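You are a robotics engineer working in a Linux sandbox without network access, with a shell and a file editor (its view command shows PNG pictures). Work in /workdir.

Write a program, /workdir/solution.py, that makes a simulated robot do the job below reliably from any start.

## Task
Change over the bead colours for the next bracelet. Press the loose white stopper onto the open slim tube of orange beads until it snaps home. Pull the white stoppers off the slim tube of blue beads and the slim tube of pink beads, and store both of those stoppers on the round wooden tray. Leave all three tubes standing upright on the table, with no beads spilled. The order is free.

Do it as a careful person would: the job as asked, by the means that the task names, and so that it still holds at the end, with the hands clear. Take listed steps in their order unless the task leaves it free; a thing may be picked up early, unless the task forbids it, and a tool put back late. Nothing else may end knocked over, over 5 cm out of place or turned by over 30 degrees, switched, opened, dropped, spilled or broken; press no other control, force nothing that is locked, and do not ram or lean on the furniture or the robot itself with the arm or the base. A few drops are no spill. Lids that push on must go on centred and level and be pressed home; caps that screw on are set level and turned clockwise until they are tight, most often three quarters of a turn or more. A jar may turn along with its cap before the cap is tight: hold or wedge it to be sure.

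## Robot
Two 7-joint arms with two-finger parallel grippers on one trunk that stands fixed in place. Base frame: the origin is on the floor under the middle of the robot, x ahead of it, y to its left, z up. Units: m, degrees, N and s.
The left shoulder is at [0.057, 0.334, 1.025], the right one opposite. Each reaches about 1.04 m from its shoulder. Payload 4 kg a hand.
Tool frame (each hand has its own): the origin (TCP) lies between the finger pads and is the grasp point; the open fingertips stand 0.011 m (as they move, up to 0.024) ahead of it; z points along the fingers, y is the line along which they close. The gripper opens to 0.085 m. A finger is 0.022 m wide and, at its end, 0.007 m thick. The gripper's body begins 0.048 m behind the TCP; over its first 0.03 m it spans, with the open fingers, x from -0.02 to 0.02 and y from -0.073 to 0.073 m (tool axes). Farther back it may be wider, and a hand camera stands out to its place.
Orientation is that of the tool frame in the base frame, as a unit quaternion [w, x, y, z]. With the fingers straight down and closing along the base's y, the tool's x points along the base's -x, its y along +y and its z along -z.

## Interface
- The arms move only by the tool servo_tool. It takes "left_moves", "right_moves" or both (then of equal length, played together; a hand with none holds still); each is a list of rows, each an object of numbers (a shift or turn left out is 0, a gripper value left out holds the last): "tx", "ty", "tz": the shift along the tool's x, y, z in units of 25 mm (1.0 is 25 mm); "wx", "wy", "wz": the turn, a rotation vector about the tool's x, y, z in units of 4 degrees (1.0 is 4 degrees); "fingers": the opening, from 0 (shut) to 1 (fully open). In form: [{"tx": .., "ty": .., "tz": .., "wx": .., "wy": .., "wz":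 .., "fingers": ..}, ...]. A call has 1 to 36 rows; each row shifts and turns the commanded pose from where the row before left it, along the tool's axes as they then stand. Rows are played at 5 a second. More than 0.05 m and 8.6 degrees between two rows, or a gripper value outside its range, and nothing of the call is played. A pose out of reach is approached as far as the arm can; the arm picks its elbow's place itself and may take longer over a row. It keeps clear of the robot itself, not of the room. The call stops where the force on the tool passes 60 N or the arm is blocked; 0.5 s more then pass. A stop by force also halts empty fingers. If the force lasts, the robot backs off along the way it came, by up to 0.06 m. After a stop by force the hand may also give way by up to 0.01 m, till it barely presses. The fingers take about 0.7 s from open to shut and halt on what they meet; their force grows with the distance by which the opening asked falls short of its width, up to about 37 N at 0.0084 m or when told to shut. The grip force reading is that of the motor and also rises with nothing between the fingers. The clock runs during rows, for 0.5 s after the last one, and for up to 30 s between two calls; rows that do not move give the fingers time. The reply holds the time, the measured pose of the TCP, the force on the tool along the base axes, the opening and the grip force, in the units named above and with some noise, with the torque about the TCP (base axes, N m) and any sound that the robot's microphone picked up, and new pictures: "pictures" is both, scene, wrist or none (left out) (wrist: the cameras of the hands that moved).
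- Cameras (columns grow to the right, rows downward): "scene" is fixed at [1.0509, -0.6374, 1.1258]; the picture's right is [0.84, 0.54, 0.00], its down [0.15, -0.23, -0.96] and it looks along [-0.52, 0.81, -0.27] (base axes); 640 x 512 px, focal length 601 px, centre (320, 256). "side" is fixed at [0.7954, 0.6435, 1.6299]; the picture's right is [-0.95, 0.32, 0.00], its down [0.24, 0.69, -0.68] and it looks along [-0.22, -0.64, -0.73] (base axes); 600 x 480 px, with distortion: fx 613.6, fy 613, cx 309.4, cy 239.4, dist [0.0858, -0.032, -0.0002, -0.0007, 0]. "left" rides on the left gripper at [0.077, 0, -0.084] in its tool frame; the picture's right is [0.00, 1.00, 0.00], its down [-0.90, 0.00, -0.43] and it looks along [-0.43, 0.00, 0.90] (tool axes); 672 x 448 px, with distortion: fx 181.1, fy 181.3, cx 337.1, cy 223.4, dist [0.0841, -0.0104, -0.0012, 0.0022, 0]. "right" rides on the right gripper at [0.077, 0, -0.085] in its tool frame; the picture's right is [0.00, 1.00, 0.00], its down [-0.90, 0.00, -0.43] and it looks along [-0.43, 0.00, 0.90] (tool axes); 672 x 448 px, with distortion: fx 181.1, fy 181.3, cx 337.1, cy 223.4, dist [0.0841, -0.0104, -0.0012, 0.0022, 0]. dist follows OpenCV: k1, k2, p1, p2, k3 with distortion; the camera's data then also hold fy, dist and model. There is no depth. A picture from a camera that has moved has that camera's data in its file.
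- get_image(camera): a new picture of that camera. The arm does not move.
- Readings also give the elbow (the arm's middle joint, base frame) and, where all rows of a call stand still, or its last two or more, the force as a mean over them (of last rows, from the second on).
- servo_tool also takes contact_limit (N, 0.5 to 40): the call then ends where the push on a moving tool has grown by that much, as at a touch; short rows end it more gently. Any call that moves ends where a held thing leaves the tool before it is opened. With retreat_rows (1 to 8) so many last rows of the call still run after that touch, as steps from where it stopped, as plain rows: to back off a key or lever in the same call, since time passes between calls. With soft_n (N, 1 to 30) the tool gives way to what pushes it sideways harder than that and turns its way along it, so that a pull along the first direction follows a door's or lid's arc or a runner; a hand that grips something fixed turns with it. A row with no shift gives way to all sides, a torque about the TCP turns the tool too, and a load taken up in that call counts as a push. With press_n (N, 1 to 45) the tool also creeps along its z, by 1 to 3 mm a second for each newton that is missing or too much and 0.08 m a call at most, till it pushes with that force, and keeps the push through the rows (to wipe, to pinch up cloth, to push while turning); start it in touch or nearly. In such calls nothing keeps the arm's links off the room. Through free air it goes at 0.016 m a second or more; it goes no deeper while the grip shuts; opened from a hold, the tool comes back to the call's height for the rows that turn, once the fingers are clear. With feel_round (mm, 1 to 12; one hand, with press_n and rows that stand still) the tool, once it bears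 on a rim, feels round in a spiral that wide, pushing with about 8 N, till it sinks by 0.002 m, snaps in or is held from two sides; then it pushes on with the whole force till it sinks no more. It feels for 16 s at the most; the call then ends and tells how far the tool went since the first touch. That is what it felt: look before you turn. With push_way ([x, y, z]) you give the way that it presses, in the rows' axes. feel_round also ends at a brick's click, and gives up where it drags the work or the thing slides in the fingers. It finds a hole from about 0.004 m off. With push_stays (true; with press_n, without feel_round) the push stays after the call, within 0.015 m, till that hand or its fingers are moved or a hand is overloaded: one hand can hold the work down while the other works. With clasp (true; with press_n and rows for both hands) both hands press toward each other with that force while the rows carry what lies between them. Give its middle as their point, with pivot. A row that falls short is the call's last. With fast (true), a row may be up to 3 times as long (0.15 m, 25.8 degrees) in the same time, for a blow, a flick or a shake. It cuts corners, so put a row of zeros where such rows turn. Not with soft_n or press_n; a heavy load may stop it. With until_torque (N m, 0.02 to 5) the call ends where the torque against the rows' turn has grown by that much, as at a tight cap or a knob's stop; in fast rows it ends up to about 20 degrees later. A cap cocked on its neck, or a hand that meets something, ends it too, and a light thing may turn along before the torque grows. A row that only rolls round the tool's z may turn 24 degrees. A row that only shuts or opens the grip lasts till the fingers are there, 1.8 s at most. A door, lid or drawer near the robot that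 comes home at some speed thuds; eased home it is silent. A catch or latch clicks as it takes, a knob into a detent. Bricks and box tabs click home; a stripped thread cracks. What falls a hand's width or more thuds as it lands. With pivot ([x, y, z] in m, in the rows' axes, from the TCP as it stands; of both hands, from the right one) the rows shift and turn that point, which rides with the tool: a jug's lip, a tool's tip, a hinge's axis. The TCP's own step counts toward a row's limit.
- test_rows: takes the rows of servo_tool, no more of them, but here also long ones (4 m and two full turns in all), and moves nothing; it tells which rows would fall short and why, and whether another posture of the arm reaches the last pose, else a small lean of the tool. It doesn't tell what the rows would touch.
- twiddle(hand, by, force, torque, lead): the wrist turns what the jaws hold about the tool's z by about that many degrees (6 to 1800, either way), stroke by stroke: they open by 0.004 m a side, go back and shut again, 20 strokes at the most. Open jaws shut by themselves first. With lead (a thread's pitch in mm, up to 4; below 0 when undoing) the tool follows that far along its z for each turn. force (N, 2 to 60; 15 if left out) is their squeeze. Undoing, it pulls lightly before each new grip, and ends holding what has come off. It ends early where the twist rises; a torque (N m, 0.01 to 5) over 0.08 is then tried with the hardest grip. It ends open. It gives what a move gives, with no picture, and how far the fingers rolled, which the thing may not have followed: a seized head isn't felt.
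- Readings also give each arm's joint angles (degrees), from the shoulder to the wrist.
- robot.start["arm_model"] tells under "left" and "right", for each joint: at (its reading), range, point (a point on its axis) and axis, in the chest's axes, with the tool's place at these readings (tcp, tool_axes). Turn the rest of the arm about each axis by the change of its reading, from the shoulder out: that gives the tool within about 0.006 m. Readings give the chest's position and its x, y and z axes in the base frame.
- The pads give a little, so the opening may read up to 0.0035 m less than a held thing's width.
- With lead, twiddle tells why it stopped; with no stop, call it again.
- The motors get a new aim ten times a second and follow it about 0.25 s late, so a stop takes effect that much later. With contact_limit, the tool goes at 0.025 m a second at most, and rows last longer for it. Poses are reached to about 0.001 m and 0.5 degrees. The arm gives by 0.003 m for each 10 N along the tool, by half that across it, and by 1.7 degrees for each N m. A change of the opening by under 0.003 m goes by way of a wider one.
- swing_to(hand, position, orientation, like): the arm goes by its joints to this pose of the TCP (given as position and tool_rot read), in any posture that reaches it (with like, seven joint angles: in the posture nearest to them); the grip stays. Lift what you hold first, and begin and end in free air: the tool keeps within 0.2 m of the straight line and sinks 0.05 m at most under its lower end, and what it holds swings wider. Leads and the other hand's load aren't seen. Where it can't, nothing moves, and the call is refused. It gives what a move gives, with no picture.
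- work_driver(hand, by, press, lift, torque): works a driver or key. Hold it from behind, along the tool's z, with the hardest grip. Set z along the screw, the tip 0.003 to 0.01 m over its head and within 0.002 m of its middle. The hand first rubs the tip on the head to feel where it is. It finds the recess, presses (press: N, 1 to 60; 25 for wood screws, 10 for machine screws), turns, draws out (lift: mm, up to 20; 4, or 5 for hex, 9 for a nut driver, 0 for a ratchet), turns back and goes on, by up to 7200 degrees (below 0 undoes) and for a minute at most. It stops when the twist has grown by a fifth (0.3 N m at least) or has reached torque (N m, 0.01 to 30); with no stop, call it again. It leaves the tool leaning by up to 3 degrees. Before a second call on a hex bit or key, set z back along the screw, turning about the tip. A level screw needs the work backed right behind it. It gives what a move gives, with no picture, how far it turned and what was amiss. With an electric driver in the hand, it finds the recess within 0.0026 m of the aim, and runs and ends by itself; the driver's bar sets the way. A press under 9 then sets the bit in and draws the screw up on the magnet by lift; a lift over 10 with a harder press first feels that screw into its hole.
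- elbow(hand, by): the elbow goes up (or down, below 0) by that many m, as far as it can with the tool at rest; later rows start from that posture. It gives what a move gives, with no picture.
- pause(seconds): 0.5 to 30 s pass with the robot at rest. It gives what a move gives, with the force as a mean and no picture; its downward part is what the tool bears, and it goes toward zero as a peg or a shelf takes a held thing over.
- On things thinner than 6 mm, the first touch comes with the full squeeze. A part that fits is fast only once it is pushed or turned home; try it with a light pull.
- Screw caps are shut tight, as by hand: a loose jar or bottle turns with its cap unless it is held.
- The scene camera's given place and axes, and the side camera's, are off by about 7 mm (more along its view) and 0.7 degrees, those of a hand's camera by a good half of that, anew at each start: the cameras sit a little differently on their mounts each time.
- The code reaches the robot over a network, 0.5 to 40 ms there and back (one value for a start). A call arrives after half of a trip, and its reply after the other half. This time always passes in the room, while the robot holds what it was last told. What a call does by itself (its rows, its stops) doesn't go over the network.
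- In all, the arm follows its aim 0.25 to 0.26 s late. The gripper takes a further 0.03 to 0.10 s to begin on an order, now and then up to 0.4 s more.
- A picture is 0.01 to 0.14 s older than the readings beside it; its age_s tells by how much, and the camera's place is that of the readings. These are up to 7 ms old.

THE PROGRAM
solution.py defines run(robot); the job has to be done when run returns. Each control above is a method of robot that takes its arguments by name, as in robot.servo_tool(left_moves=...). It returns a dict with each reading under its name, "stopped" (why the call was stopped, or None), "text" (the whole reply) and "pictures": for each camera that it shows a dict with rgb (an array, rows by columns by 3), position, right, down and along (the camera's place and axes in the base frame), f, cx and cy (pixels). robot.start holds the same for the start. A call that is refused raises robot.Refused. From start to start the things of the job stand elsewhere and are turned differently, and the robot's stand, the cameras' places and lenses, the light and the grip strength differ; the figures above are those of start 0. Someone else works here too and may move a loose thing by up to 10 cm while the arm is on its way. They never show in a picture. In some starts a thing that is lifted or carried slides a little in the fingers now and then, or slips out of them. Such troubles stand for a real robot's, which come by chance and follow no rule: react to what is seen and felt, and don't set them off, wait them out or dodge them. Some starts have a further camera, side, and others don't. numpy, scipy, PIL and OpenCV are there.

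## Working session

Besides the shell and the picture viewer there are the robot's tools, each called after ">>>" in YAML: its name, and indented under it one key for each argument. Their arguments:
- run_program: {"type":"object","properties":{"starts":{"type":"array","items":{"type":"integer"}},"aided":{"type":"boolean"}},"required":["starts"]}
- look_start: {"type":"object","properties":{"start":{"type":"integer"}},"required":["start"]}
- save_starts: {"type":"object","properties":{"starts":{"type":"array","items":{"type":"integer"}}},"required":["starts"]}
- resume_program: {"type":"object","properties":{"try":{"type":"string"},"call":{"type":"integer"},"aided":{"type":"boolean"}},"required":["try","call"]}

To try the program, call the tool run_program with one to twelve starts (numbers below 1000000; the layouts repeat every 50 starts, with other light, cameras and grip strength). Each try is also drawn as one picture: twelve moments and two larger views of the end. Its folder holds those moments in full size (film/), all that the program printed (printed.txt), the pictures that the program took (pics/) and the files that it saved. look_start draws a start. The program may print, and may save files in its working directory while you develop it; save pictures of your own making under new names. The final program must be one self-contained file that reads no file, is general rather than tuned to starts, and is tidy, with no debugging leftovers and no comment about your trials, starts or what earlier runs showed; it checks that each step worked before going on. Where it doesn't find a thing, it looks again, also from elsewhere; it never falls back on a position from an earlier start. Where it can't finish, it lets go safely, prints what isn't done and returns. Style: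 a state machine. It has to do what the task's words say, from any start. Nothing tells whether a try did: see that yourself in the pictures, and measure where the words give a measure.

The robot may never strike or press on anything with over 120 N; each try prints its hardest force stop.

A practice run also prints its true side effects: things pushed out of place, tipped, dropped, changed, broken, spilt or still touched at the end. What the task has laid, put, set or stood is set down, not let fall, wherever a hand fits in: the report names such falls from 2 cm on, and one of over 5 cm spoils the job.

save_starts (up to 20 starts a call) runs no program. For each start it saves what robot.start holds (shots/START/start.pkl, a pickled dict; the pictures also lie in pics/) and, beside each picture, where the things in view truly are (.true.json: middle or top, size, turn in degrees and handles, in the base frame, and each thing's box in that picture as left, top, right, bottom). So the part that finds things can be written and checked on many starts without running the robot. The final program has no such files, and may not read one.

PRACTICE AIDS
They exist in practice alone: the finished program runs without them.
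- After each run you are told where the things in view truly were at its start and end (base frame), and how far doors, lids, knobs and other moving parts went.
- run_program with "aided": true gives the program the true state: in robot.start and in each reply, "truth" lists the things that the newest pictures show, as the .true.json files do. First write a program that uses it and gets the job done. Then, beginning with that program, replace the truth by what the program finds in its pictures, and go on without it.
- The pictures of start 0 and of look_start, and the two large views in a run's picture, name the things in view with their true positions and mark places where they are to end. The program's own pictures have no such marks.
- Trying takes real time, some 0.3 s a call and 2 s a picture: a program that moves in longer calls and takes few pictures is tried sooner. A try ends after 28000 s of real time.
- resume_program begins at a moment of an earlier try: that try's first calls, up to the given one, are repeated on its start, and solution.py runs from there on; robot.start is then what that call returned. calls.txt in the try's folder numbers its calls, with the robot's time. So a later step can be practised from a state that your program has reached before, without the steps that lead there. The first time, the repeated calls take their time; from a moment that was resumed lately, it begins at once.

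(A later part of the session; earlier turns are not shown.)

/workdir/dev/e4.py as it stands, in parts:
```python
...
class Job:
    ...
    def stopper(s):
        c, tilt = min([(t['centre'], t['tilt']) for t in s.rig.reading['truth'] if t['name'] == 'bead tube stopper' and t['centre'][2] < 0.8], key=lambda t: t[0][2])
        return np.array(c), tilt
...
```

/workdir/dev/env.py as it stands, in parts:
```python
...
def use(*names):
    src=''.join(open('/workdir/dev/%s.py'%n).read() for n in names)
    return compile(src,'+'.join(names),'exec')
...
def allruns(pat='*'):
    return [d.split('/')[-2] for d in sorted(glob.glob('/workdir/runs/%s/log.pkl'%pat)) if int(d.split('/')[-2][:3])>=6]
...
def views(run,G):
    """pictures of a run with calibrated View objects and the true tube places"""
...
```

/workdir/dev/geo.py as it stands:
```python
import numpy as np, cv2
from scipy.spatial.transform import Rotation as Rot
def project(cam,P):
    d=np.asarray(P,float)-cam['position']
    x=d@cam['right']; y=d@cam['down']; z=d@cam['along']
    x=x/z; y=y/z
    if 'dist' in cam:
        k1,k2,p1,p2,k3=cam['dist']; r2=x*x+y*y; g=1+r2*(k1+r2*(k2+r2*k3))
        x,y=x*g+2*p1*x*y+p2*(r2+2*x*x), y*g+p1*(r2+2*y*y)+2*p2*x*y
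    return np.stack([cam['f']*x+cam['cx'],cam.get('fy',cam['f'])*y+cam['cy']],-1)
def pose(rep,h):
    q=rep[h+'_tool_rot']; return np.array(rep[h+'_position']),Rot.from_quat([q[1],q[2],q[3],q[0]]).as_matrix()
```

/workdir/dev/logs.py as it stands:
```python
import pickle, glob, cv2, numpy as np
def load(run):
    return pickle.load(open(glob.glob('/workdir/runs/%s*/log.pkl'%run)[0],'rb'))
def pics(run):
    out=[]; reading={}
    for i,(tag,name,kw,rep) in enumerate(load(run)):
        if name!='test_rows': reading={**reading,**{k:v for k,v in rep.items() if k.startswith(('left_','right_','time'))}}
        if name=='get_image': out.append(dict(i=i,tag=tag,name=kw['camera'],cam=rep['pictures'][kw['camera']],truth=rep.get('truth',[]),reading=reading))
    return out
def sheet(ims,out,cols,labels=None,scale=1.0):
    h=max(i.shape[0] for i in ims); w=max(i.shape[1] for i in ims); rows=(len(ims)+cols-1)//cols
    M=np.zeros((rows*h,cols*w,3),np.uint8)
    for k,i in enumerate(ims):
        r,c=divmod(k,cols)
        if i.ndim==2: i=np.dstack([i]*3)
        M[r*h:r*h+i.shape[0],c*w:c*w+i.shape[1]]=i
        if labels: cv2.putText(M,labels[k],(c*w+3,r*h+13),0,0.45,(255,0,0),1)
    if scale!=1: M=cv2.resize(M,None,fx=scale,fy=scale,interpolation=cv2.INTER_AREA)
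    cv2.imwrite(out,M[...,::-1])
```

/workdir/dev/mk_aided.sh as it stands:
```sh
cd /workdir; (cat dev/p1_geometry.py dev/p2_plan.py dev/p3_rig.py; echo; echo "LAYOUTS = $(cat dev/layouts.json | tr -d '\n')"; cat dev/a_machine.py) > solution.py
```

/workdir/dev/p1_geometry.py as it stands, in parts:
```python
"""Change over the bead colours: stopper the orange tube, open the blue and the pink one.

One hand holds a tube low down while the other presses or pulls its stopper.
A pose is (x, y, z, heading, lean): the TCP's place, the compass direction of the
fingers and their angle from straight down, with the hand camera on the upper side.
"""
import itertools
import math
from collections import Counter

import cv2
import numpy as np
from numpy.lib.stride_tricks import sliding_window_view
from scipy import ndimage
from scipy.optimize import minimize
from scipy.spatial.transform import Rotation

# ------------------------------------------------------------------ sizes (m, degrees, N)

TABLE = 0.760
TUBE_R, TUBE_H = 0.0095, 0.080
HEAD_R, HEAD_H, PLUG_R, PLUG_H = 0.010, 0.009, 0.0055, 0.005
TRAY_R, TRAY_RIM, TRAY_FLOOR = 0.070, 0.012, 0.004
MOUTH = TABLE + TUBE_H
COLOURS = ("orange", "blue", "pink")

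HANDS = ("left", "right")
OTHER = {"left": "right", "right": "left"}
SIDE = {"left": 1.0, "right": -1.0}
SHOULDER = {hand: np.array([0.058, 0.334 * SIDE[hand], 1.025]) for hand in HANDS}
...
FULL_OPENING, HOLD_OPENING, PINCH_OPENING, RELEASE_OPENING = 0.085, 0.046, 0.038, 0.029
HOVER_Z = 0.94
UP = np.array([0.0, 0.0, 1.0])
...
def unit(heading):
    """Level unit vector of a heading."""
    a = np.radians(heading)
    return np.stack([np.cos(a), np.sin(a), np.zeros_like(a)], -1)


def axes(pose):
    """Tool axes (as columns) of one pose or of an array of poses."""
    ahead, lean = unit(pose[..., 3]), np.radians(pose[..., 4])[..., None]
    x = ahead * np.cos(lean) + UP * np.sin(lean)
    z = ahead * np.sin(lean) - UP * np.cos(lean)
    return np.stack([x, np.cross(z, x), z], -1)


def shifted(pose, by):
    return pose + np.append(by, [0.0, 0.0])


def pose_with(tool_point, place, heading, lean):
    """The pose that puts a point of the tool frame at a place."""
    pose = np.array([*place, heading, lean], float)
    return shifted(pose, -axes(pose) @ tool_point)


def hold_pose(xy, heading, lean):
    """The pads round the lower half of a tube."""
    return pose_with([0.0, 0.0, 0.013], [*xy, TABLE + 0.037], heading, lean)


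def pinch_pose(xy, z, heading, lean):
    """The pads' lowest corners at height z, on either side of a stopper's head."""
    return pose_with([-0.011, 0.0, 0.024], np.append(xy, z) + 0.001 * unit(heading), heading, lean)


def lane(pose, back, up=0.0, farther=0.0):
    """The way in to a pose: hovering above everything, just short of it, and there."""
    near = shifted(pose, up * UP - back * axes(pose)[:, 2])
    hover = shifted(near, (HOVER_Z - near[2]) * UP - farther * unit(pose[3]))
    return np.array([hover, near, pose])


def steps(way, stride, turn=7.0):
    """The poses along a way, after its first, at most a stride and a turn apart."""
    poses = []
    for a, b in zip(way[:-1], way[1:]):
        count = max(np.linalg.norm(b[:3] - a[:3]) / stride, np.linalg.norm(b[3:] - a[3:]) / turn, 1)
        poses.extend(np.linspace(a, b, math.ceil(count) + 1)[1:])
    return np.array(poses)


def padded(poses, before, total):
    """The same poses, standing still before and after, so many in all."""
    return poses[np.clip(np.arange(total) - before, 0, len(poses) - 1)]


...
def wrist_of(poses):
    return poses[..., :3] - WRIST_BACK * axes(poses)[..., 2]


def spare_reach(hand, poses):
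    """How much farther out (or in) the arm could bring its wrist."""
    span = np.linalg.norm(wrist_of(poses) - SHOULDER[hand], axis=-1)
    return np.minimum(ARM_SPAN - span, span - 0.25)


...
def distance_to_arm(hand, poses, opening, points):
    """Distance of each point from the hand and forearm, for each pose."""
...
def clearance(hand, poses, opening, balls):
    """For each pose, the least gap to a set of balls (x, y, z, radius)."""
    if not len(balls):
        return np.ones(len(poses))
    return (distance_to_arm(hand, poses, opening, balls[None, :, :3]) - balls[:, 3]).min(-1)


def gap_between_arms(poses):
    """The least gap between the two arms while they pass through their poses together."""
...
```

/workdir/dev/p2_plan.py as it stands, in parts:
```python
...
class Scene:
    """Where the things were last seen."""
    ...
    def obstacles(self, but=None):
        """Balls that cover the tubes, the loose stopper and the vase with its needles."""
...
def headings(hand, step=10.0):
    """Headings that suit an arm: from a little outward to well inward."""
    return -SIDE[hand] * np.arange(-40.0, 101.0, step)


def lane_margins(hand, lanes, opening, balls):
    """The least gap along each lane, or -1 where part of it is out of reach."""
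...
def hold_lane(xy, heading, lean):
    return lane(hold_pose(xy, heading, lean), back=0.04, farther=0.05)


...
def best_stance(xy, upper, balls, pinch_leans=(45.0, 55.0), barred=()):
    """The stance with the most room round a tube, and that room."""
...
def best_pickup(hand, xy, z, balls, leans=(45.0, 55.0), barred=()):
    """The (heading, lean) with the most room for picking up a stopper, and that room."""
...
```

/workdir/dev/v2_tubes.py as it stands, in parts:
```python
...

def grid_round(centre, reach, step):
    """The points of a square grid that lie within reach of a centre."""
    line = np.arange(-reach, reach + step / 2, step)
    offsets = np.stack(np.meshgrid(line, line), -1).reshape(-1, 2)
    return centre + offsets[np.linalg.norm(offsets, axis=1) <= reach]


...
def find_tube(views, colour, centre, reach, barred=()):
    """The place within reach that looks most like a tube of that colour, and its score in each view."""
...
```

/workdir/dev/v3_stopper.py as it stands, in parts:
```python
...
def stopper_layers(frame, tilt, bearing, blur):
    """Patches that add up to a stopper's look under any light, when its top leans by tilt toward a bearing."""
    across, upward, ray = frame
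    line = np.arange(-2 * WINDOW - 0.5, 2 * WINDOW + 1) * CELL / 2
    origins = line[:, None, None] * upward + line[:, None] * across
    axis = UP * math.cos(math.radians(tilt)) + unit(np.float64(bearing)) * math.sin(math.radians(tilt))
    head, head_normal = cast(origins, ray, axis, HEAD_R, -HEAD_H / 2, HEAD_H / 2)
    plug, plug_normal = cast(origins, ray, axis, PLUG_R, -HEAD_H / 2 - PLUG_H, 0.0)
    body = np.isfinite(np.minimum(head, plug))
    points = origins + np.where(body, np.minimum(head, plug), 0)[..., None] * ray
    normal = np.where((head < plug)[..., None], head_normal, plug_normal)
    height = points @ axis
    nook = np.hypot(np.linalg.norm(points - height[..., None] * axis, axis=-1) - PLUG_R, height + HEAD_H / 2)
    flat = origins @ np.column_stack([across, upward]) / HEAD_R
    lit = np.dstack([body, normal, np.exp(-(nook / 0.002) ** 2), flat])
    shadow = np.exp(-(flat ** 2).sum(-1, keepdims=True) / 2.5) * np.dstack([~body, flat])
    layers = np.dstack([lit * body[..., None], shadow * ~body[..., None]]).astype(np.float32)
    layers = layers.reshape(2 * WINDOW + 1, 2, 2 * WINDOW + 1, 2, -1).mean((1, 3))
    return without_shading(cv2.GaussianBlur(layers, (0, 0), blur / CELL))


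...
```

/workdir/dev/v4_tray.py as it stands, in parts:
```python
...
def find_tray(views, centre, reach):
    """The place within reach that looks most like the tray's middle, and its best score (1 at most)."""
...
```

```bash
cd /workdir/dev; export OMP_NUM_THREADS=1; cat > t_hard.py <<'E'
import json,time
exec(''.join(open('/workdir/dev/%s.py'%n).read() for n in ('p1_geometry','p2_plan','v1_view','v2_tubes')))
np.set_printoptions(precision=3,suppress=True)
L=json.load(open('/workdir/dev/layouts.json'))
for k,c in (('12','p'),('26','o'),('31','b'),('39','b'),('39','p'),('6','b'),('3','o'),('11','o')):
    l=L[k]; sc=Scene(); sc.tray=np.array(l['tray'][:2]); sc.vase=sc.tray+[-.035,-.028]; sc.tubes={c:np.array(v) for c,v in l['tubes'].items()}; loose=sc.tray-[.214,.151]
    print(k,c,'tray',sc.tray,sc.tubes,'loose',loose)
    sc.loose=loose; print('   pick',{h:round(best_pickup(h,loose,.766,sc.obstacles('loose'))[1],3) for h in HANDS}); sc.loose=None
    B=sc.obstacles(c); xy=sc.tubes[c]
    print('   stance',{h:round(best_stance(xy,h,B)[1],3) for h in HANDS})
    print('   hold',{h:[round(lane_margins(h,[hold_lane(xy,a,l) for a in headings(h)],HOLD_OPENING,B).max(),3) for l in (45.,55.,62.,70.)] for h in HANDS})
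    for d in (.02,.04):
        print('   shift',d,[int(1000*best_stance(xy+d*unit(np.float64(a))[:2],'left',B)[1]) for a in range(0,360,45)])
E
python t_hard.py | sed 's/np.float64//g; s/array//g'
```

```text
12 p tray [0.784 0.031] {'o': ([ 0.579, -0.189]), 'b': ([0.652, 0.104]), 'p': ([0.749, 0.178])} loose [ 0.57 -0.12]
   pick {'left': (0.036), 'right': (0.03)}
   stance {'left': -1.0, 'right': (0.021)}
   hold {'left': [(0.074), (0.075), (0.076), (0.076)], 'right': [(0.018), (0.013), (0.013), (0.013)]}
   shift 0.02 [-1000, -1000, -1000, -1000, -1000, -1000, -1000, -1000]
   shift 0.04 [-1000, 3, 16, 11, 0, -1000, -1000, -1000]
26 o tray [0.884 0.031] {'o': ([ 0.881, -0.099]), 'b': ([0.593, 0.071]), 'p': ([0.569, 0.338])} loose [ 0.67 -0.12]
   pick {'left': (0.039), 'right': (0.163)}
   stance {'left': -1.0, 'right': -1.0}
   hold {'left': [(0.0), (0.018), (0.022), (0.027)], 'right': [(0.056), (0.056), (0.057), (0.06)]}
   shift 0.02 [-1000, -1000, -1000, -1000, -1000, 1, -1000, -1000]
   shift 0.04 [-1000, -1000, -1000, -1000, 0, 12, 9, 7]
31 b tray [0.884 0.081] {'o': ([ 0.799, -0.257]), 'b': ([ 0.904, -0.07 ]), 'p': ([0.76 , 0.047])} loose [ 0.67 -0.07]
   pick {'left': (0.069), 'right': (0.124)}
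   stance {'left': (-0.028), 'right': -1.0}
   hold {'left': [(0.011), (0.029), (0.033), (0.037)], 'right': [(0.06), (0.063), (0.059), (0.064)]}
   shift 0.02 [-1000, -1000, -1000, -1, -28, 0, -28, -28]
   shift 0.04 [-1000, -1000, -1000, -1000, 2, 0, -1000, -1000]
39 b tray [0.884 0.031] {'o': ([ 0.567, -0.011]), 'b': ([0.688, 0.106]), 'p': ([0.639, 0.059])} loose [ 0.67 -0.12]
   pick {'left': (0.029), 'right': (0.097)}
   stance {'left': -1.0, 'right': (0.021)}
   hold {'left': [(0.031), (0.031), (0.032), (0.029)], 'right': [(-0.002), (0.002), (0.003), (0.004)]}
   shift 0.02 [9, 1, -1000, -1000, -1000, -1000, -1000, 5]
   shift 0.04 [17, 0, 15, 12, -1000, -1000, 1, 15]
39 p tray [0.884 0.031] {'o': ([ 0.567, -0.011]), 'b': ([0.688, 0.106]), 'p': ([0.639, 0.059])} loose [ 0.67 -0.12]
   pick {'left': (0.029), 'right': (0.097)}
   stance {'left': (0.009), 'right': (0.02)}
   hold {'left': [(0.019), (0.02), (0.02), (0.02)], 'right': [(0.019), (0.02), (0.02), (0.02)]}
   shift 0.02 [16, 9, 9, 9, -1000, -1000, 11, 19]
   shift 0.04 [16, 1, 8, 16, 4, -1000, 15, 19]
6 b tray [0.834 0.081] {'o': ([ 0.581, -0.053]), 'b': ([0.626, 0.231]), 'p': ([0.555, 0.19 ])} loose [ 0.62 -0.07]
   pick {'left': (-0.004), 'right': (0.003)}
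   stance {'left': (0.012), 'right': (0.021)}
   hold {'left': [(0.039), (0.04), (0.04), (0.041)], 'right': [(0.008), (0.009), (0.011), (0.012)]}
   shift 0.02 [22, 21, 9, -1000, -1000, 2, 18, 25]
   shift 0.04 [20, 19, 7, 0, -1000, -1000, 19, 23]
3 o tray [0.884 0.031] {'o': ([ 0.902, -0.14 ]), 'b': ([ 0.617, -0.03 ]), 'p': ([0.679, 0.342])} loose [ 0.67 -0.12]
   pick {'left': (0.038), 'right': (0.06)}
   stance {'left': (0.013), 'right': -1.0}
   hold {'left': [(-1.0), (0.017), (0.032), (0.027)], 'right': [(0.077), (0.097), (0.098), (0.099)]}
   shift 0.02 [-1000, 1, 3, 1, 10, 16, 16, -1000]
   shift 0.04 [-1000, -1000, -1000, 2, 15, 16, -1000, -1000]
11 o tray [0.834 0.031] {'o': ([ 0.621, -0.156]), 'b': ([ 0.736, -0.116]), 'p': ([0.603, 0.023])} loose [ 0.62 -0.12]
   pick {'left': (0.008), 'right': (0.0)}
   stance {'left': (0.02), 'right': (0.02)}
   hold {'left': [(0.095), (0.096), (0.096), (0.097)], 'right': [(0.092), (0.086), (0.086), (0.087)]}
   shift 0.02 [19, 21, 19, 19, 19, 19, 19, 19]
   shift 0.04 [19, 19, 19, 19, 19, 19, 19, 19]
```

```bash
cd /workdir; for r in 2 3 5 8 9 1; do echo == $r; grep -v '^$' runs/007_start$r/printed.txt | grep -E 'in hand|width|SETBACK|heard|left the|hold|store|set ' | cut -c1-120 | awk '{k=$0; sub(/in hand [0-9.]+/,"",k); if(k!=p) print; p=k}' | head -24; done; ls runs/007_start1
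```

```text
== 2
   width 0.0202 [0.5, -0.3, -0.1]
   in hand 24.3 [-10.7   0.   23.3] tilt 0 w 0.0202
   in hand 26.1 [-10.9  -0.2  23.3] tilt 0 w 0.0202
hold orange 26.1 [ 60.  70. -70.  55.] 0.0198
   in hand 30.3 [-10.6   0.1  23.2] tilt 0 w 0.0202
   width 0.0189 [0.0, 1.4, 0.9]
   in hand 36.1 [-10.1  -0.   23.1] tilt 0 w 0.0202
   press 43.3 ['the left tool went since the first touch: [0.0001, -0.0015, -0.005]', 'heard: snap', 'stopped in row 3 (
   in hand 43.3 [-10.9  -0.   22.7] tilt 0 w 0.0197
SETBACK the left hand fell short
== 3
   width 0.0204 [0.6, -0.8, 0.2]
   in hand 24.2 [-9.9  0.2 22.3] tilt 1 w 0.0204
   in hand 26.0 [-10.    0.1  22.7] tilt 1 w 0.0204
hold orange 26.0 [ 60.  70. -40.  55.] 0.013
   in hand 30.4 [-10.    0.4  22.1] tilt 1 w 0.0204
   width 0.0181 [0.2, 0.4, -0.8]
   in hand 36.5 [-10.2  -0.2  22.7] tilt 1 w 0.0204
   press 46.5 ['the left tool went since the first touch: [0.0011, 0.0005, -0.0014]', 'heard: snap', 'stopped in row 3 (
   in hand 46.5 [-10.   -0.1  22.9] tilt 1 w 0.0204
SETBACK the left hand fell short
== 5
   width 0.0195 [-0.8, 0.2, 0.6]
   in hand 29.0 [-11.9  -0.5  22.5] tilt 0 w 0.0195
   in hand 31.5 [-12.4  -0.3  22.8] tilt 0 w 0.0195
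hold orange 31.5 [ 70.  70. -60.  55.] 0.0198
   in hand 36.9 [-12.1   0.3  22.1] tilt 0 w 0.0195
   width 0.0178 [-0.2, 0.2, -0.2]
   in hand 43.1 [-11.6   0.5  22.2] tilt 0 w 0.0195
   in hand 62.1 [-11.7  -0.4  22.7] tilt 0 w 0.0195
   press 64.3 ['heard: snap']
SETBACK the left hand fell short
== 8
   width 0.0197 [-0.5, -0.6, 0.2]
   in hand 29.0 [-10.9  -0.1  22.8] tilt 2 w 0.0197
   in hand 30.7 [-10.5  -0.1  22.3] tilt 2 w 0.0197
hold orange 30.7 [ 70.  70. -60.  55.] 0.0198
   in hand 34.0 [-10.6   0.6  22.3] tilt 2 w 0.0197
   width 0.0185 [0.4, 0.0, -0.6]
   in hand 39.5 [-10.2  -0.1  22.7] tilt 2 w 0.0197
   press 52.1 ['the left tool went since the first touch: [0.001, 0.002, -0.0013]', 'heard: snap', 'stopped in row 3 (le
   in hand 52.1 [-10.7  -0.5  21.8] tilt 1 w 0.0197
hold blue 60.1 [ 70.  70. -60.  55.] 0.0198
   width 0.0176 [-0.1, 0.0, -0.3]
   width 0.0203 [1.0, 0.2, -0.2]
   blue held 73.8 ['heard: pop']
   in hand 73.8 [-9.4  0.3 22.4] tilt 0 w 0.0203
   in hand 79.0 [-9.9  0.3 22.8] tilt 0 w 0.0203
   blue up 80.5 ['heard: thud', 'stopped in row 4 (left hand): the held thing left the tool; the comman']
SETBACK stopped in row 4 (left hand): the held thing left the tool; the commanded pose is now the measured one
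== 9
   width 0.0197 [0.2, 0.7, -0.3]
   in hand 26.2 [-11.    0.3  23.2] tilt 2 w 0.0197
   fetch lifted 27.9 ['heard: thud']
   in hand 27.9 [-135.9   25.4  110.7] tilt 0 w 0.0001
hold orange 27.9 [ 70.  70. -60.  55.] 0.0198
   fetch lifted 28.9 ['stopped in row 2 (left hand): the held thing left the tool; the comman']
SETBACK stopped in row 2 (left hand): the held thing left the tool; the commanded pose is now the measured one
== 1
   width 0.0196 [0.2, -0.8, 0.1]
   in hand 23.5 [-12.3  -0.4  22.7] tilt 1 w 0.0196
   in hand 25.3 [-12.   -0.1  23.1] tilt 1 w 0.0196
hold orange 25.3 [ 70.  70. -70.  55.] 0.0211
   in hand 29.1 [-12.   -0.1  23.2] tilt 1 w 0.0196
   width 0.0184 [0.4, -0.5, 0.8]
   in hand 34.7 [-11.9  -0.2  23.5] tilt 1 w 0.0196
   press 38.7 ['the left tool went since the first touch: [-0.0006, -0.0004, -0.0049]', 'heard: snap', 'stopped in row 3
   in hand 38.7 [-12.1   0.5  22.7] tilt 1 w 0.0196
hold blue 46.7 [   0.   70. -100.   55.] 0.016
hold blue 46.7 [  10.   70. -100.   55.] 0.0166
   width 0.0187 [0.9, -0.2, 0.4]
   width 0.0199 [0.0, 0.1, -0.8]
   blue held 66.9 ['heard: pop']
   in hand 66.9 [-10.6  -0.4  22.3] tilt 0 w 0.0199
   in hand 72.1 [-11.   -0.1  21.8] tilt 0 w 0.0199
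   in hand 74.4 [-10.5  -0.1  21.7] tilt 13 w 0.0199
store 74.4 [ 0.036 -0.012] [-65.  59.] 0.014
   in hand 77.3 [-10.5   0.1  21.6] tilt 4 w 0.0199
   in hand 79.6 [-10.4  -0.2  21.7] tilt 4 w 0.0199
   set [ 0.0008 -0.0012  0.0006 -0.0146 -0.0652] [0.5, -0.7, 0.3]
hold pink 88.8 [ 70.  70. -60.  55.] 0.0198
   width 0.0177 [-1.2, -0.8, 1.0]
   width 0.0197 [0.5, 0.9, 0.3]
calls.txt
film
film.png
log.pkl
pics
printed.txt
solution.py
```

```bash
cd /workdir; for r in 007_start4 007_start7 006_start0; do echo == $r; grep -v '^$' runs/$r/printed.txt | grep -E 'in hand|SETBACK|heard|left the|store|set ' | cut -c1-130 | awk '{k=$0; sub(/in hand [0-9.]+/,"",k); if(k!=p) print; p=k}' ; done | awk '/in hand/{w=$NF; if(w==pw) next; pw=w} {print}'; grep -v '^$' runs/007_start1/printed.txt | tail -12 | cut -c1-150
```

```text
== 007_start4
   in hand 22.6 [-9.9 -0.1 23.2] tilt 1 w 0.0197
   press 40.6 ['the left tool went since the first touch: [-0.0027, 0.0033, -0.0049]', 'heard: snap', 'stopped in row 3 (left hand
   blue held 63.1 ['heard: pop']
   in hand 63.1 [-9.9  0.6 21.8] tilt 1 w 0.0202
store 70.8 [ 0.036 -0.006] [-58.  59.] 0.0123
   set [ 0.0011 -0.0016 -0.0006 -0.1341 -0.0638] [-0.4, -0.4, 1.3]
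   pink held 100.5 ['heard: pop']
   in hand 100.5 [-9.6  0.1 21.6] tilt 0 w 0.0198
store 111.8 [0.018 0.018] [-51.  51.] 0.0143
   set [-0.0005  0.0004 -0.0008 -0.0175  0.0175] [-0.1, 0.2, 1.3]
== 007_start7
   in hand 19.8 [-9.9 -0.3 23.2] tilt 2 w 0.0195
   press 39.8 ['the left tool went since the first touch: [-0.0033, 0.0019, -0.0049]', 'heard: snap', 'stopped in row 3 (left hand
   blue held 63.5 ['heard: pop']
   in hand 63.5 [-10.5   0.4  21.7] tilt 0 w 0.0203
   in hand 69.3 [-14.7  -0.3  24.3] tilt 1 w 0.0192
store 71.7 [ 0.03  -0.018] [-79.  59.] 0.0179
   set [ 0.0015 -0.0014  0.0049  0.2937  0.161 ] [0.6, -0.3, 1.2]
   pink held 98.7 ['heard: pop']
   in hand 98.7 [-7.5 -0.6 23.7] tilt 0 w 0.0195
store 106.2 [0.024 0.018] [-51.  51.] 0.0181
   set [-0.0016  0.0004 -0.0011  0.0928  0.0218] [0.0, 0.1, 0.9]
== 006_start0
   in hand 18.6 [-11.3   0.   22.6] tilt 1 w 0.0196
   press 34.6 stopped in row 3 (left hand): it sank and bears again, or is held from two sides; the commanded pose is now the meas
   blue pinched 56.0  ['heard: pop']
   in hand 56.0 [-9.3  0.5 21.6] tilt 0 w 0.0199
store 61.1 [ 0.036 -0.006] [-58.  59.] 0.0123
   set [ 0.0013 -0.0013 -0.0015  0.0299  0.0024] [0.1, -0.8, 1.0]
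   pink pinched 90.4  ['heard: pop']
store 95.8 [0.018 0.018] [-51.  51.] 0.0143
   set [ 0.0002 -0.0011 -0.0012 -0.0251  0.3696] [-0.2, -0.6, 0.7]
   width 0.0177 [-1.2, -0.8, 1.0]
   width 0.0197 [0.5, 0.9, 0.3]
   pink held 104.0 ['heard: pop']
   in hand 104.0 [-10.   -0.3  23.2] tilt 0 w 0.0197
   in hand 109.2 [-10.3   0.6  23.9] tilt 0 w 0.0197
   in hand 113.2 [-10.2  -0.2  28. ] tilt 14 w 0.0179
store 113.2 [0.024 0.018] [-51.  51.] 0.0173
   in hand 115.7 [-10.4  -1.1  27.9] tilt 7 w 0.0179
   in hand 117.2 [-10.9  -0.3  28.3] tilt 7 w 0.0179
   pink tray near 118.7 ['stopped in row 5 (left hand): the held thing left the tool; the comman']
SETBACK stopped in row 5 (left hand): the held thing left the tool; the commanded pose is now the measured one
118.7 [([0.869, 0.017, 0.771], 0), ([0.887, 0.023, 0.775], 110)]
```

```bash
cd /workdir/dev; mkdir -p old; cp p1_geometry.py p2_plan.py p3_rig.py old/; python - <<'E'
s=open('p1_geometry.py').read()
a=s.index('"""Change'); b=s.index('# ------------------------------------------------------------------ sizes')
s='''"""Change over the bead colours: stopper the orange tube, open the blue and the pink one.

The right hand holds a tube low down while the left presses or pulls its stopper.
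Everything is found in the pictures of the two hand cameras. The state machine is the class Job.

A pose is (x, y, z, heading, lean): the TCP's place, the compass direction of the
fingers and their angle from straight down, with the hand camera on the upper side.
A lane is the way in to a pose: hovering above everything, just short of it, and there.
"""
import copy
import itertools
import math
from collections import namedtuple
from enum import Enum, auto
from functools import lru_cache

import cv2
import numpy as np
from numpy.lib.stride_tricks import sliding_window_view
from scipy import ndimage
from scipy.optimize import minimize
from scipy.spatial import cKDTree
from scipy.spatial.transform import Rotation

'''+s[b:]
s=s.replace('''HANDS = ("left", "right")
''','''HANDS = UPPER, HOLDER = "left", "right"
''')
a=s.index('def pinch_pose'); b=s.index('def steps')
s=s[:a]+'''def pinch_pose(xy, z, heading, lean):
    """The pads on either side of a stopper, with their lowest corners at height z."""
    pose = pose_with([-0.006, 0.0, 0.0185], [*xy, z], heading, lean)
    pose[2] = z + 0.024 * math.cos(math.radians(lean)) + 0.011 * abs(math.sin(math.radians(lean)))
    return pose


def lane(pose, back, up=0.0, farther=0.0):
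    near = shifted(pose, up * UP - back * axes(pose)[:, 2])
    hover = shifted(near, (HOVER_Z - near[2]) * UP - farther * unit(pose[3]))
    return np.array([hover, near, pose])


def hold_lane(xy, heading, lean):
    return lane(hold_pose(xy, heading, lean), back=0.04, farther=0.05)


def pinch_lane(xy, z, heading, lean):
    return lane(pinch_pose(xy, z, heading, lean), back=0.0, up=0.025)


'''+s[b:]
s=s.replace('''def axes(pose):''','''def wrapped(angle):
    return (angle + 180) % 360 - 180


def at_height(xy, z):
    return np.concatenate([xy, np.full((*xy.shape[:-1], 1), z)], -1)


def grid_round(centre, reach, step):
    """The points of a square grid that lie within reach of a centre."""
    line = np.arange(-reach, reach + step / 2, step)
    offsets = np.stack(np.meshgrid(line, line), -1).reshape(-1, 2)
    return centre + offsets[np.linalg.norm(offsets, axis=1) <= reach]


def axes(pose):''')
open('p1_geometry.py','w').write(s)
s=open('v2_tubes.py').read()
a=s.index('def grid_round'); b=s.index('def dye')
open('v2_tubes.py','w').write(s[:a]+s[b:])
E
cat > p2_plan.py <<'E'


# ------------------------------------------------------------------ what stands on the table

def ring(centre, radius, z, ball, count):
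    """Balls round a level circle."""
    places = np.append(centre, z) + radius * unit(np.linspace(0, 360, count, endpoint=False))
    return np.column_stack([places, np.full(count, ball)])


def stopper_ball(xy, floor=TABLE):
    return np.array([[*xy, floor + 0.006, 0.011]])


class Scene:
    """Where the things were last seen, and at which poses a hand has had no luck."""

    def __init__(self):
        self.tubes = {}
        self.loose = self.tray = self.vase = None
        self.on_tray = np.zeros((0, 2))  # covered cells of the tray's floor
        self.covered = None              # tree of the cells that are not bare table
        self.edge = None                 # x of the table's near edge
        self.failed = {hand: [] for hand in HANDS}

    def with_tube(self, colour, xy):
        scene = copy.copy(self)
        scene.tubes = {**self.tubes, colour: xy}
        return scene

    def obstacles(self, *but):
        """Balls that cover the tubes, the loose stopper and the vase with its needles."""
        balls = [np.zeros((0, 4))]
        for colour, xy in self.tubes.items():
            if colour not in but:
                balls.append([[*xy, TABLE + height, 0.011] for height in np.linspace(0.01, 0.081, 6)])
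        if self.loose is not None and "loose" not in but:
            balls.append(stopper_ball(self.loose))
        if self.vase is not None:
            body = ((0.022, 0.019), (0.046, 0.012), (0.060, 0.012), (0.074, 0.016))
            balls.append([[*self.vase, TABLE + height, radius] for height, radius in body])
            for height in (0.090, 0.108, 0.126):
                balls.append(ring(self.vase, (height - 0.04) / 3, TABLE + height, 0.006, 10))
        return np.vstack(balls)

    def rim(self):
        """Balls that cover the tray's rim."""
        if self.tray is None:
            return np.zeros((0, 4))
        return ring(self.tray, TRAY_R - 0.0025, TABLE + TRAY_RIM - 0.003, 0.003, 60)

    def free_round(self, places, *but):
        """How far the table is bare round each place."""
        return np.minimum(self.covered.query(places)[0], gap_on_plan(places, self.obstacles(*but)))

    def margins(self, hand, lanes, opening, balls):
        """The least gap along each lane; -1 where part of it is out of reach or it has failed before."""
        lanes = np.reshape(lanes, (-1, 3, 5))
        down = np.linspace(lanes[:, 0], lanes[:, 1], 7, axis=1)
        inward = np.linspace(lanes[:, 1], lanes[:, 2], 4, axis=1)[:, 1:]
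        poses = np.concatenate([down, inward], axis=1)
        reach = spare_reach(hand, poses).min(1)
        for pose in self.failed[hand]:
            reach[(np.abs(lanes[:, 2] - pose) < [0.02, 0.02, 0.02, 12, 20]).all(1)] = -1
        margins = np.full(len(lanes), -1.0)
        for chunk in np.array_split(np.flatnonzero(reach > 0), 1 + len(lanes) // 50):
            if len(chunk):
                gaps = clearance(hand, poses[chunk].reshape(-1, 5), opening, balls).reshape(len(chunk), -1)
                margins[chunk] = np.minimum(gaps.min(1), ENOUGH + 0.003 + reach[chunk])
        return margins


def gap_on_plan(places, balls):
    """For each place, the least gap to a set of balls as seen from above."""
    return (np.linalg.norm(places[:, None] - balls[:, :2], axis=-1) - balls[:, 3]).min(1, initial=1.0)


# ------------------------------------------------------------------ choosing the ways in

SCANT, ENOUGH, AMPLE = 0.006, 0.011, 0.028  # room round a hand
HOLD_LEANS, PINCH_LEANS = (62.0, 66.0, 70.0), (55.0, 45.0)
HEAD_GRIP, LOW_GRIP = PLUG_H + 0.0012, 0.002  # pad corners over the floor: clear of the plug, or as low as may be

Stance = namedtuple("Stance", "hold pinch")              # (heading, lean) of the holding and of the upper hand
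Grasp = namedtuple("Grasp", "hand heading pick put z")   # with the leans for picking up and for putting down
Shift = namedtuple("Shift", "colour hand hold goal")


def headings(hand, step=10.0):
    """Headings that suit an arm: from a little outward to well inward."""
    return -SIDE[hand] * np.arange(-40.0, 101.0, step)


def stance_lanes(stance, xy):
    return {UPPER: pinch_lane(xy, MOUTH, *stance.pinch), HOLDER: hold_lane(xy, *stance.hold)}


@lru_cache(maxsize=None)
def stance_gap(spread, hold_lean, pinch_lean):
    """The least gap between the two hands at a tube, with that angle between their headings."""
    lanes = stance_lanes(Stance((spread / 2, hold_lean), (-spread / 2, pinch_lean)), (0.6, 0.0))
    upper = steps(lanes[UPPER], 0.02)
    return gap_between_arms({UPPER: upper, HOLDER: padded(lanes[HOLDER][2:], 0, len(upper))})


def best_stance(scene, colour, leans=PINCH_LEANS):
    """The stance with the most room round a tube, and that room."""
    xy, balls = scene.tubes[colour], scene.obstacles(colour, "loose" if colour == "orange" else None)
    holds = list(itertools.product(headings(HOLDER), HOLD_LEANS))
    pinches = list(itertools.product(headings(UPPER), leans))
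    hold_rooms = scene.margins(HOLDER, [hold_lane(xy, *hold) for hold in holds], HOLD_OPENING, balls)
    pinch_rooms = scene.margins(UPPER, [pinch_lane(xy, MOUTH, *pinch) for pinch in pinches], PINCH_OPENING, balls)
    best, best_room, best_score = None, -1.0, -1.0
    for (hold, hold_room), (pinch, pinch_room) in itertools.product(zip(holds, hold_rooms), zip(pinches, pinch_rooms)):
        spread = hold[0] - pinch[0]
        if min(hold_room, pinch_room) > 0 and 100 <= spread <= 170:
            gap = stance_gap(spread, hold[1], pinch[1])
            room = min(hold_room, pinch_room, gap + 0.003, 4 * gap - 0.02)
            strain = abs(spread - 130) + max(abs(hold[0]), abs(pinch[0]))
            score = min(room, 0.020) + 0.1 * (min(hold_room, 0.05) + min(pinch_room, 0.05)) - 0.00003 * strain
            if score > best_score:
                best, best_room, best_score = Stance(hold, pinch), room, score
    return best, best_room


def plain_grasps(hands, leans, height):
    return [Grasp(hand, heading, lean, lean, TABLE + height)
            for hand in hands for heading in headings(hand) for lean in leans]


def turning_grasps(tilt, bearing, lean_pairs):
    """Grasps that raise a fallen stopper's top by a change of lean."""
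    grasps = []
    for hand, (high, low) in itertools.product(HANDS, lean_pairs):
        for toward_top, leans in ((180.0, (high, low)), (0.0, (low, high))):
            options = headings(hand) if tilt == 180 else wrapped(bearing + toward_top + np.array([0, -10, 10]))
            grasps += [Grasp(hand, heading, *leans, TABLE + LOW_GRIP)
                       for heading in options if -40 <= -SIDE[hand] * heading <= 100]
    return grasps


def grasp_lanes(grasp, xy):
    """The lane to a stopper at the larger of a grasp's leans, and on from just above it to the smaller."""
    low, high = (pinch_lane(xy, grasp.z, grasp.heading, lean) for lean in sorted([grasp.pick, grasp.put]))
    return high, np.array([high[1], *low[1:]])


def best_grasp(scene, xy, grasps, bearing=None):
    """The grasp with the most room round a stopper, in line with a fallen one's bearing if it can, and that room."""
    balls = np.vstack([scene.obstacles("loose"), scene.rim()])
    best, best_room, best_score = None, -1.0, -2.0
    for hand in HANDS:
        own = [grasp for grasp in grasps if grasp.hand == hand]
        rooms = scene.margins(hand, [grasp_lanes(grasp, xy) for grasp in own], PINCH_OPENING, balls)
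        for grasp, room in zip(own, rooms.reshape(-1, 2).min(1)):
            strain = abs(grasp.heading + 50 * SIDE[hand]) + abs(grasp.pick - 55)
            if bearing is not None:
                strain += 400 * abs(math.sin(math.radians(grasp.heading - bearing)))
            score = min(room, AMPLE) + min(room, ENOUGH) - 0.00003 * strain
            if score > best_score:
                best, best_room, best_score = grasp, room, score
    return best, best_room


def best_resting_lane(scene, hand, lean):
    """The lane for laying a stopper on an open part of the table, or None."""
    middle = np.array([scene.edge + 0.1, 0.03])
    spots = grid_round(middle, 0.3, 0.02)
    free = scene.free_round(spots)
    for spot in spots[np.argsort(0.15 * np.linalg.norm(spots - middle, axis=1) - np.minimum(free, 0.09))[:30]]:
        grasp, room = best_grasp(scene, spot, plain_grasps([hand], [lean], LOW_GRIP))
        if room >= ENOUGH and scene.free_round(spot[None])[0] > 0.03:
            return grasp_lanes(grasp, spot)[0]
    return None


def best_tray_lane(scene, more_to_come):
    """The lane to a free spot of the tray, or None. With another stopper to come, it leaves that one room."""
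    low = np.column_stack([at_height(scene.on_tray, TABLE + 0.013), np.full(len(scene.on_tray), 0.004)])
    low, tall = np.vstack([low, scene.rim()]), scene.obstacles()
    spots = grid_round(scene.tray, 0.048, 0.006)
    free = gap_on_plan(spots, np.vstack([low, tall[tall[:, 2] < TABLE + 0.03]])) - HEAD_R
    lanes, rooms, balls = [], [], []
    for spot, around in zip(spots[free > 0.002], free[free > 0.002]):
        poses = np.array([pinch_pose(spot, TABLE + TRAY_FLOOR + LOW_GRIP, *option)
                          for option in itertools.product(headings(UPPER, 7.0), (45.0, 52.0, 59.0))])
        poses = poses[spare_reach(UPPER, poses) > 0]
        if not len(poses):
            continue
        room = np.minimum(clearance(UPPER, poses, RELEASE_OPENING, tall),
                          2 * clearance(UPPER, poses, RELEASE_OPENING, low) + 0.006)
        order = np.argsort(-room)[:6]
        options = [lane(pose, back, 0.025) for pose in poses[order] for back in (0.0, 0.05)]
        room = np.minimum(np.repeat(room[order], 2), scene.margins(UPPER, options, RELEASE_OPENING, tall))
        lanes.append(options[room.argmax()])
        rooms.append(min(room.max(), around + 0.006))
        balls.append(stopper_ball(spot, TABLE + TRAY_FLOOR)[0])
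    lanes, rooms, balls = np.array(lanes), np.array(rooms), np.array(balls)
    if rooms.max(initial=0.0) < 0.004:
        return None
    if not more_to_come:
        return lanes[rooms.argmax()]
    past = distance_to_arm(UPPER, lanes[:, 2], RELEASE_OPENING, balls[None, :, :3]) - balls[:, 3]
    apart = np.linalg.norm(balls[:, None, :2] - balls[:, :2], axis=-1) - 2 * HEAD_R
    second = np.minimum(np.minimum(2 * past + 0.006, apart), rooms[:, None]).max(0)
    return lanes[(np.minimum(rooms, second) + 0.1 * (rooms + second)).argmax()]


def best_shift(scene, room_in):
    """The shortest shift of one tube that gives enough room, by a measure of the scene; or None."""
    for distance in (0.025, 0.045, 0.075, 0.11):
        best, best_room = None, ENOUGH + 0.002
        for colour, way in itertools.product(scene.tubes, unit(np.arange(0.0, 360.0, 30.0))[:, :2]):
            path = scene.tubes[colour] + np.linspace(0, distance, 5)[:, None] * way
            free = scene.free_round(path, colour)
            if free[1:].min() < min(free[0], 0.022) or free[-1] < 0.028:
                continue
            gained = room_in(scene.with_tube(colour, path[-1]))
            for hand in HANDS if gained > best_room else ():
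                holds = list(itertools.product(headings(hand), HOLD_LEANS[::2]))
                lanes = [hold_lane(xy, *hold) for hold in holds for xy in path]
                rooms = scene.margins(hand, lanes, HOLD_OPENING, scene.obstacles(colour)).reshape(-1, 5).min(1)
                if min(rooms.max(), gained) > best_room:
                    strain = np.abs(np.array(holds)[:, 0] + 40 * SIDE[hand])
                    hold = holds[(np.minimum(rooms, AMPLE) - 0.00003 * strain).argmax()]
                    best, best_room = Shift(colour, hand, hold, path[-1]), min(rooms.max(), gained)
        if best:
            return best
    return None
E
cat > p3_rig.py <<'E'


# ------------------------------------------------------------------ driving the arms

class Setback(Exception):
    """A step did not go as planned."""


def mirrored(*pose):
    """A pose for the left hand, and its mirror image for the right."""
    return {hand: np.array(pose) * [1, SIDE[hand], 1, SIDE[hand], 1] for hand in HANDS}


OUTLOOKS = [mirrored(0.47, 0.24, 0.97, -42.0, 48.0), mirrored(0.56, 0.32, 0.99, -20.0, 45.0),
            mirrored(0.52, 0.40, 0.98, -62.0, 48.0), mirrored(0.68, 0.17, 0.98, -35.0, 40.0)]
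ASIDE = mirrored(0.46, 0.45, 0.99, -30.0, 42.0)
POSTURE = [-30.0, 35.0, -40.0, 110.0, 0.0, 0.0, 0.0]
FAST, STEADY, SLOW, GENTLE, CREEP = 0.040, 0.022, 0.008, 0.004, 0.0015  # strides of one row
ROW_KEYS = ("tx", "ty", "tz", "wx", "wy", "wz")
MOST_ROWS = 36


class Rig:
    """The two arms, with the pose that each was last told to take."""

    def __init__(self, robot):
        self.robot = robot
        self.reading = dict(robot.start)
        self.sounds = ""
        self.aim, self.pose = {}, {}
        for hand in HANDS:
            self.adopt(hand)

    def note(self, reply):
        """Keep a call's readings and what was heard; the reason is returned if it was cut short."""
        self.reading.update(reply)
        self.sounds += " ".join(line for line in reply["text"].splitlines() if line.startswith("heard"))
        return reply["stopped"]

    def measured(self, hand):
        w, x, y, z = self.reading[f"{hand}_tool_rot"]
        return np.array(self.reading[f"{hand}_position"]), Rotation.from_quat([x, y, z, w]).as_matrix()

    def width(self, hand):
        return self.reading[f"{hand}_width"]

    def adopt(self, hand):
        """Go on from where the hand really is."""
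        position, turn = self.aim[hand] = self.measured(hand)
        heading = math.degrees(math.atan2(turn[0, 1], -turn[1, 1]))
        lean = math.degrees(math.atan2(turn[2, 0], -turn[2, 2]))
        self.pose[hand] = np.array([*position, heading, lean])

    def settle(self, hand, pose):
        self.pose[hand], self.aim[hand] = pose, (pose[:3], axes(pose))

    def rows(self, hand, poses):
        position, turn = self.aim[hand]
        rows = []
        for pose in poses:
            shift = turn.T @ (pose[:3] - position) / 0.025
            spin = np.degrees(Rotation.from_matrix(turn.T @ axes(pose)).as_rotvec()) / 4
            rows.append(dict(zip(ROW_KEYS, map(float, [*shift, *spin]))))
            position, turn = pose[:3], axes(pose)
        return rows

    def play(self, paths, openings=None, **options):
        """Play the hands' poses together; the reason is returned if that was cut short."""
        total = max(map(len, paths.values()))
        for first in range(0, total, MOST_ROWS):
            parts = {hand: padded(poses, 0, total)[first:first + MOST_ROWS] for hand, poses in paths.items()}
            moves = {f"{hand}_moves": self.rows(hand, part) for hand, part in parts.items()}
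            for hand, opening in (openings or {}).items():
                moves[f"{hand}_moves"][0]["fingers"] = opening / FULL_OPENING
            stopped = self.note(self.robot.servo_tool(**moves, **options))
            for hand, part in parts.items():
                self.settle(hand, part[-1])
                if stopped or "press_n" in options:
                    self.adopt(hand)
            if stopped:
                return stopped
        return None

    def follow(self, paths, openings=None):
        """Play the hands' poses and make sure that they got there."""
        for tolerance in (0.003, 0.003, 0.008):
            stopped = self.play(paths, openings)
            if stopped:
                raise Setback(stopped)
            goals = {hand: poses[-1] for hand, poses in paths.items()
                     if np.linalg.norm(self.measured(hand)[0] - poses[-1, :3]) > tolerance}
            if not goals:
                return
            for hand in goals:
                self.adopt(hand)
            paths, openings = {hand: steps([self.pose[hand], goal], SLOW) for hand, goal in goals.items()}, None
        raise Setback("an arm fell short")

    def move(self, ways, stride):
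        """Take each hand through its poses in straight lines."""
        self.follow({hand: steps([self.pose[hand], *way], stride) for hand, way in ways.items()})

    def feel_toward(self, hand, pose, stride, limit):
        """Go to a pose, but stop at a touch; the reason is returned if it stopped."""
        return self.play({hand: steps([self.pose[hand], pose], stride)}, contact_limit=limit)

    def push_down(self, hand, force, **options):
        pose = self.pose[hand]
        self.play({hand: np.array([pose] * 6)}, press_n=force, push_way=(axes(pose).T @ -UP).tolist(), **options)

    def grip(self, hand, *openings):
        """Set the fingers to one opening after another; the last width is returned."""
        rows = [{"fingers": opening / FULL_OPENING} for opening in openings]
        if self.note(self.robot.servo_tool(**{f"{hand}_moves": rows})):
            self.adopt(hand)
        return self.width(hand)

    def swing(self, hand, pose):
        """Bring an arm to a pose by its joints, into the working posture if it can."""
        x, y, z, w = map(float, Rotation.from_matrix(axes(pose)).as_quat())
        goal = {"hand": hand, "position": pose[:3].tolist(), "orientation": [w, x, y, z]}
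        for posture in ({"like": POSTURE}, {}):
            try:
                stopped = self.note(self.robot.swing_to(**goal, **posture))
            except self.robot.Refused:
                continue
            if not stopped:
                self.settle(hand, pose)
                return
            self.adopt(hand)

    def route(self, goals):
        """Paths for both hands to their goals that keep the arms apart, or None."""
        stride = STEADY if min(map(self.width, HANDS)) < 0.023 else FAST
        needed = min(0.025, gap_between_arms({hand: np.array([self.pose[hand], goals[hand]]) for hand in HANDS}) - 0.005)
        for detour in ([], [HOLDER], [UPPER], HANDS):
            paths = {hand: steps([self.pose[hand], *[ASIDE[hand]] * (hand in detour), goals[hand]], stride)
                     for hand in HANDS}
            if min(spare_reach(hand, paths[hand]).min() for hand in HANDS) < -0.01:
                continue
            for wait, late in itertools.product((0, 4, 8, 16, 32), HANDS):
                total = max(len(paths[late]) + wait, len(paths[OTHER[late]]))
                timed = {hand: padded(np.vstack([self.pose[hand], paths[hand]]), wait * (hand == late), total + 1)[1:]
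                         for hand in HANDS}
                if gap_between_arms(timed) > needed:
                    return timed
        return None

    def out_of_reach(self, paths, ways):
        """The hands that could not take their paths and go through their ways and back with some roll to spare."""
        moves, longest = {}, 2 * max(map(len, ways.values())) - 1
        for hand, way in ways.items():
            kept = np.linspace(0, len(paths[hand]) - 1, 14).round().astype(int)
            poses = np.vstack([paths[hand][kept], padded(np.vstack([way, way[-2::-1]]), 0, longest)])
            moves[f"{hand}_moves"] = self.rows(hand, poses) + [{"wz": 3.0}, {"wz": -6.0}]
        text = self.robot.test_rows(**moves)["text"]
        return [hand for hand in HANDS if f"{hand} hand would fall short" in text]

    def unwind(self, hand, goal):
        """Swing an arm, high above the table and clear of the other, into a fresh posture over a goal."""
        def lofted(pose):
            inward = SHOULDER[hand][:2] - wrist_of(pose)[:2]
            pull = np.clip(0.07 - spare_reach(hand, pose), 0, 0.07) / np.linalg.norm(inward)
            return shifted(pose, [*(pull * inward), HOVER_Z + 0.08 - pose[2]])

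        paths = self.route({hand: lofted(self.pose[hand]), OTHER[hand]: ASIDE[OTHER[hand]]})
        if paths is not None:
            self.play(paths)
            self.swing(hand, lofted(goal))

    def go_over(self, ways, openings=None):
        """Bring hands to the tops of their ways and an idle one aside; those that can't do theirs are returned."""
        ways = {hand: ways.get(hand, ASIDE[hand][None]) for hand in HANDS}
        for may_unwind in (True, False):
            paths = self.route({hand: way[0] for hand, way in ways.items()})
            if paths is None:
                return list(HANDS)
            short = self.out_of_reach(paths, ways)
            if not short:
                self.follow(paths, openings)
                break
            for hand in short * may_unwind:
                self.unwind(hand, ways[hand][0])
        return short
E
cat > t_hover.py <<'E'
from env import *
exec(use('p1_geometry','v1_view','v2_tubes','v3_stopper','v4_tray'))
from collections import defaultdict
R=defaultdict(list)
for run in allruns():
    P=views(run,globals())
    for tag in dict.fromkeys(p['tag'] for p in P):
        V=[p for p in P if p['tag']==tag and p['name'] in HANDS]; vs=[p['view'] for p in V]
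        if tag.endswith(('hover','tray near')):
            tray=V[0]['tray']; xy,sc=find_tray(vs,tray+.002,.13); kind=' '.join(tag.split()[1:]) if tag.split()[0] in COLOURS else 'stopper hover'
            R[kind].append((round(float(sc),2),int(1000*np.linalg.norm(xy-tray))))
            for c in COLOURS:
                t=V[0]['tubes'][c]; here=find_tube(vs,c,t,.02)[1].max()
                if here<.4:
                    there,s=find_tube(vs,c,t,.13); R['hidden'].append((round(float(here),2),round(float(s.max()),2),c[0]))
                else: R['seen'].append(round(float(here),2))
for k in R: print(k,len(R[k]),sorted(R[k])[:45] if k!='seen' else np.percentile(R[k],[5,25,50])*100)
E
export OMP_NUM_THREADS=1; python t_hover.py
```

```text
stopper hover 33 [(0.6, 1), (0.62, 0), (0.62, 2), (0.62, 4), (0.62, 7), (0.63, 4), (0.63, 6), (0.63, 7), (0.63, 7), (0.64, 0), (0.64, 7), (0.65, 4), (0.65, 4), (0.65, 5), (0.65, 5), (0.65, 6), (0.65, 6), (0.66, 2), (0.66, 3), (0.66, 5), (0.66, 5), (0.67, 0), (0.67, 5), (0.68, 2), (0.68, 3), (0.68, 6), (0.69, 2), (0.69, 2), (0.7, 1), (0.73, 3), (0.73, 4), (0.74, 2), (0.78, 6)]
hidden 68 [(0.0, 0.0, 'b'), (0.0, 0.0, 'b'), (0.0, 0.0, 'b'), (0.0, 0.0, 'b'), (0.0, 0.0, 'b'), (0.0, 0.0, 'b'), (0.0, 0.0, 'b'), (0.0, 0.0, 'b'), (0.0, 0.0, 'b'), (0.0, 0.0, 'b'), (0.0, 0.0, 'b'), (0.0, 0.0, 'b'), (0.0, 0.0, 'b'), (0.0, 0.0, 'b'), (0.0, 0.0, 'b'), (0.0, 0.0, 'b'), (0.0, 0.0, 'b'), (0.0, 0.0, 'o'), (0.0, 0.0, 'o'), (0.0, 0.0, 'o'), (0.0, 0.0, 'o'), (0.0, 0.0, 'o'), (0.0, 0.0, 'p'), (0.0, 0.0, 'p'), (0.0, 0.0, 'p'), (0.0, 0.0, 'p'), (0.0, 0.0, 'p'), (0.0, 0.0, 'p'), (0.0, 0.0, 'p'), (0.0, 0.0, 'p'), (0.0, 0.0, 'p'), (0.0, 0.0, 'p'), (0.0, 0.0, 'p'), (0.0, 0.0, 'p'), (0.0, 0.0, 'p'), (0.0, 0.0, 'p'), (0.0, 0.0, 'p'), (0.0, 0.0, 'p'), (0.0, 0.0, 'p'),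 (0.0, 0.0, 'p'), (0.0, 0.0, 'p'), (0.0, 0.0, 'p'), (0.0, 0.0, 'p'), (0.0, 0.0, 'p'), (0.0, 0.0, 'p')]
hover 17 [(0.08, 23), (0.31, 6), (0.32, 8), (0.44, 7), (0.52, 14), (0.53, 5), (0.54, 3), (0.57, 4), (0.62, 1), (0.63, 3), (0.63, 4), (0.68, 1), (0.68, 3), (0.68, 3), (0.7, 4), (0.7, 10), (0.74, 2)]
seen 133 [67. 85. 90.]
tray hover 2 [(0.23, 1), (0.51, 0)]
tray near 8 [(0.45, 1), (0.46, 3), (0.47, 1), (0.48, 1), (0.54, 1), (0.56, 3), (0.57, 0), (0.61, 1)]
set hover 7 [(0.44, 2), (0.45, 0), (0.45, 1), (0.48, 0), (0.55, 1), (0.59, 1), (0.67, 1)]
```

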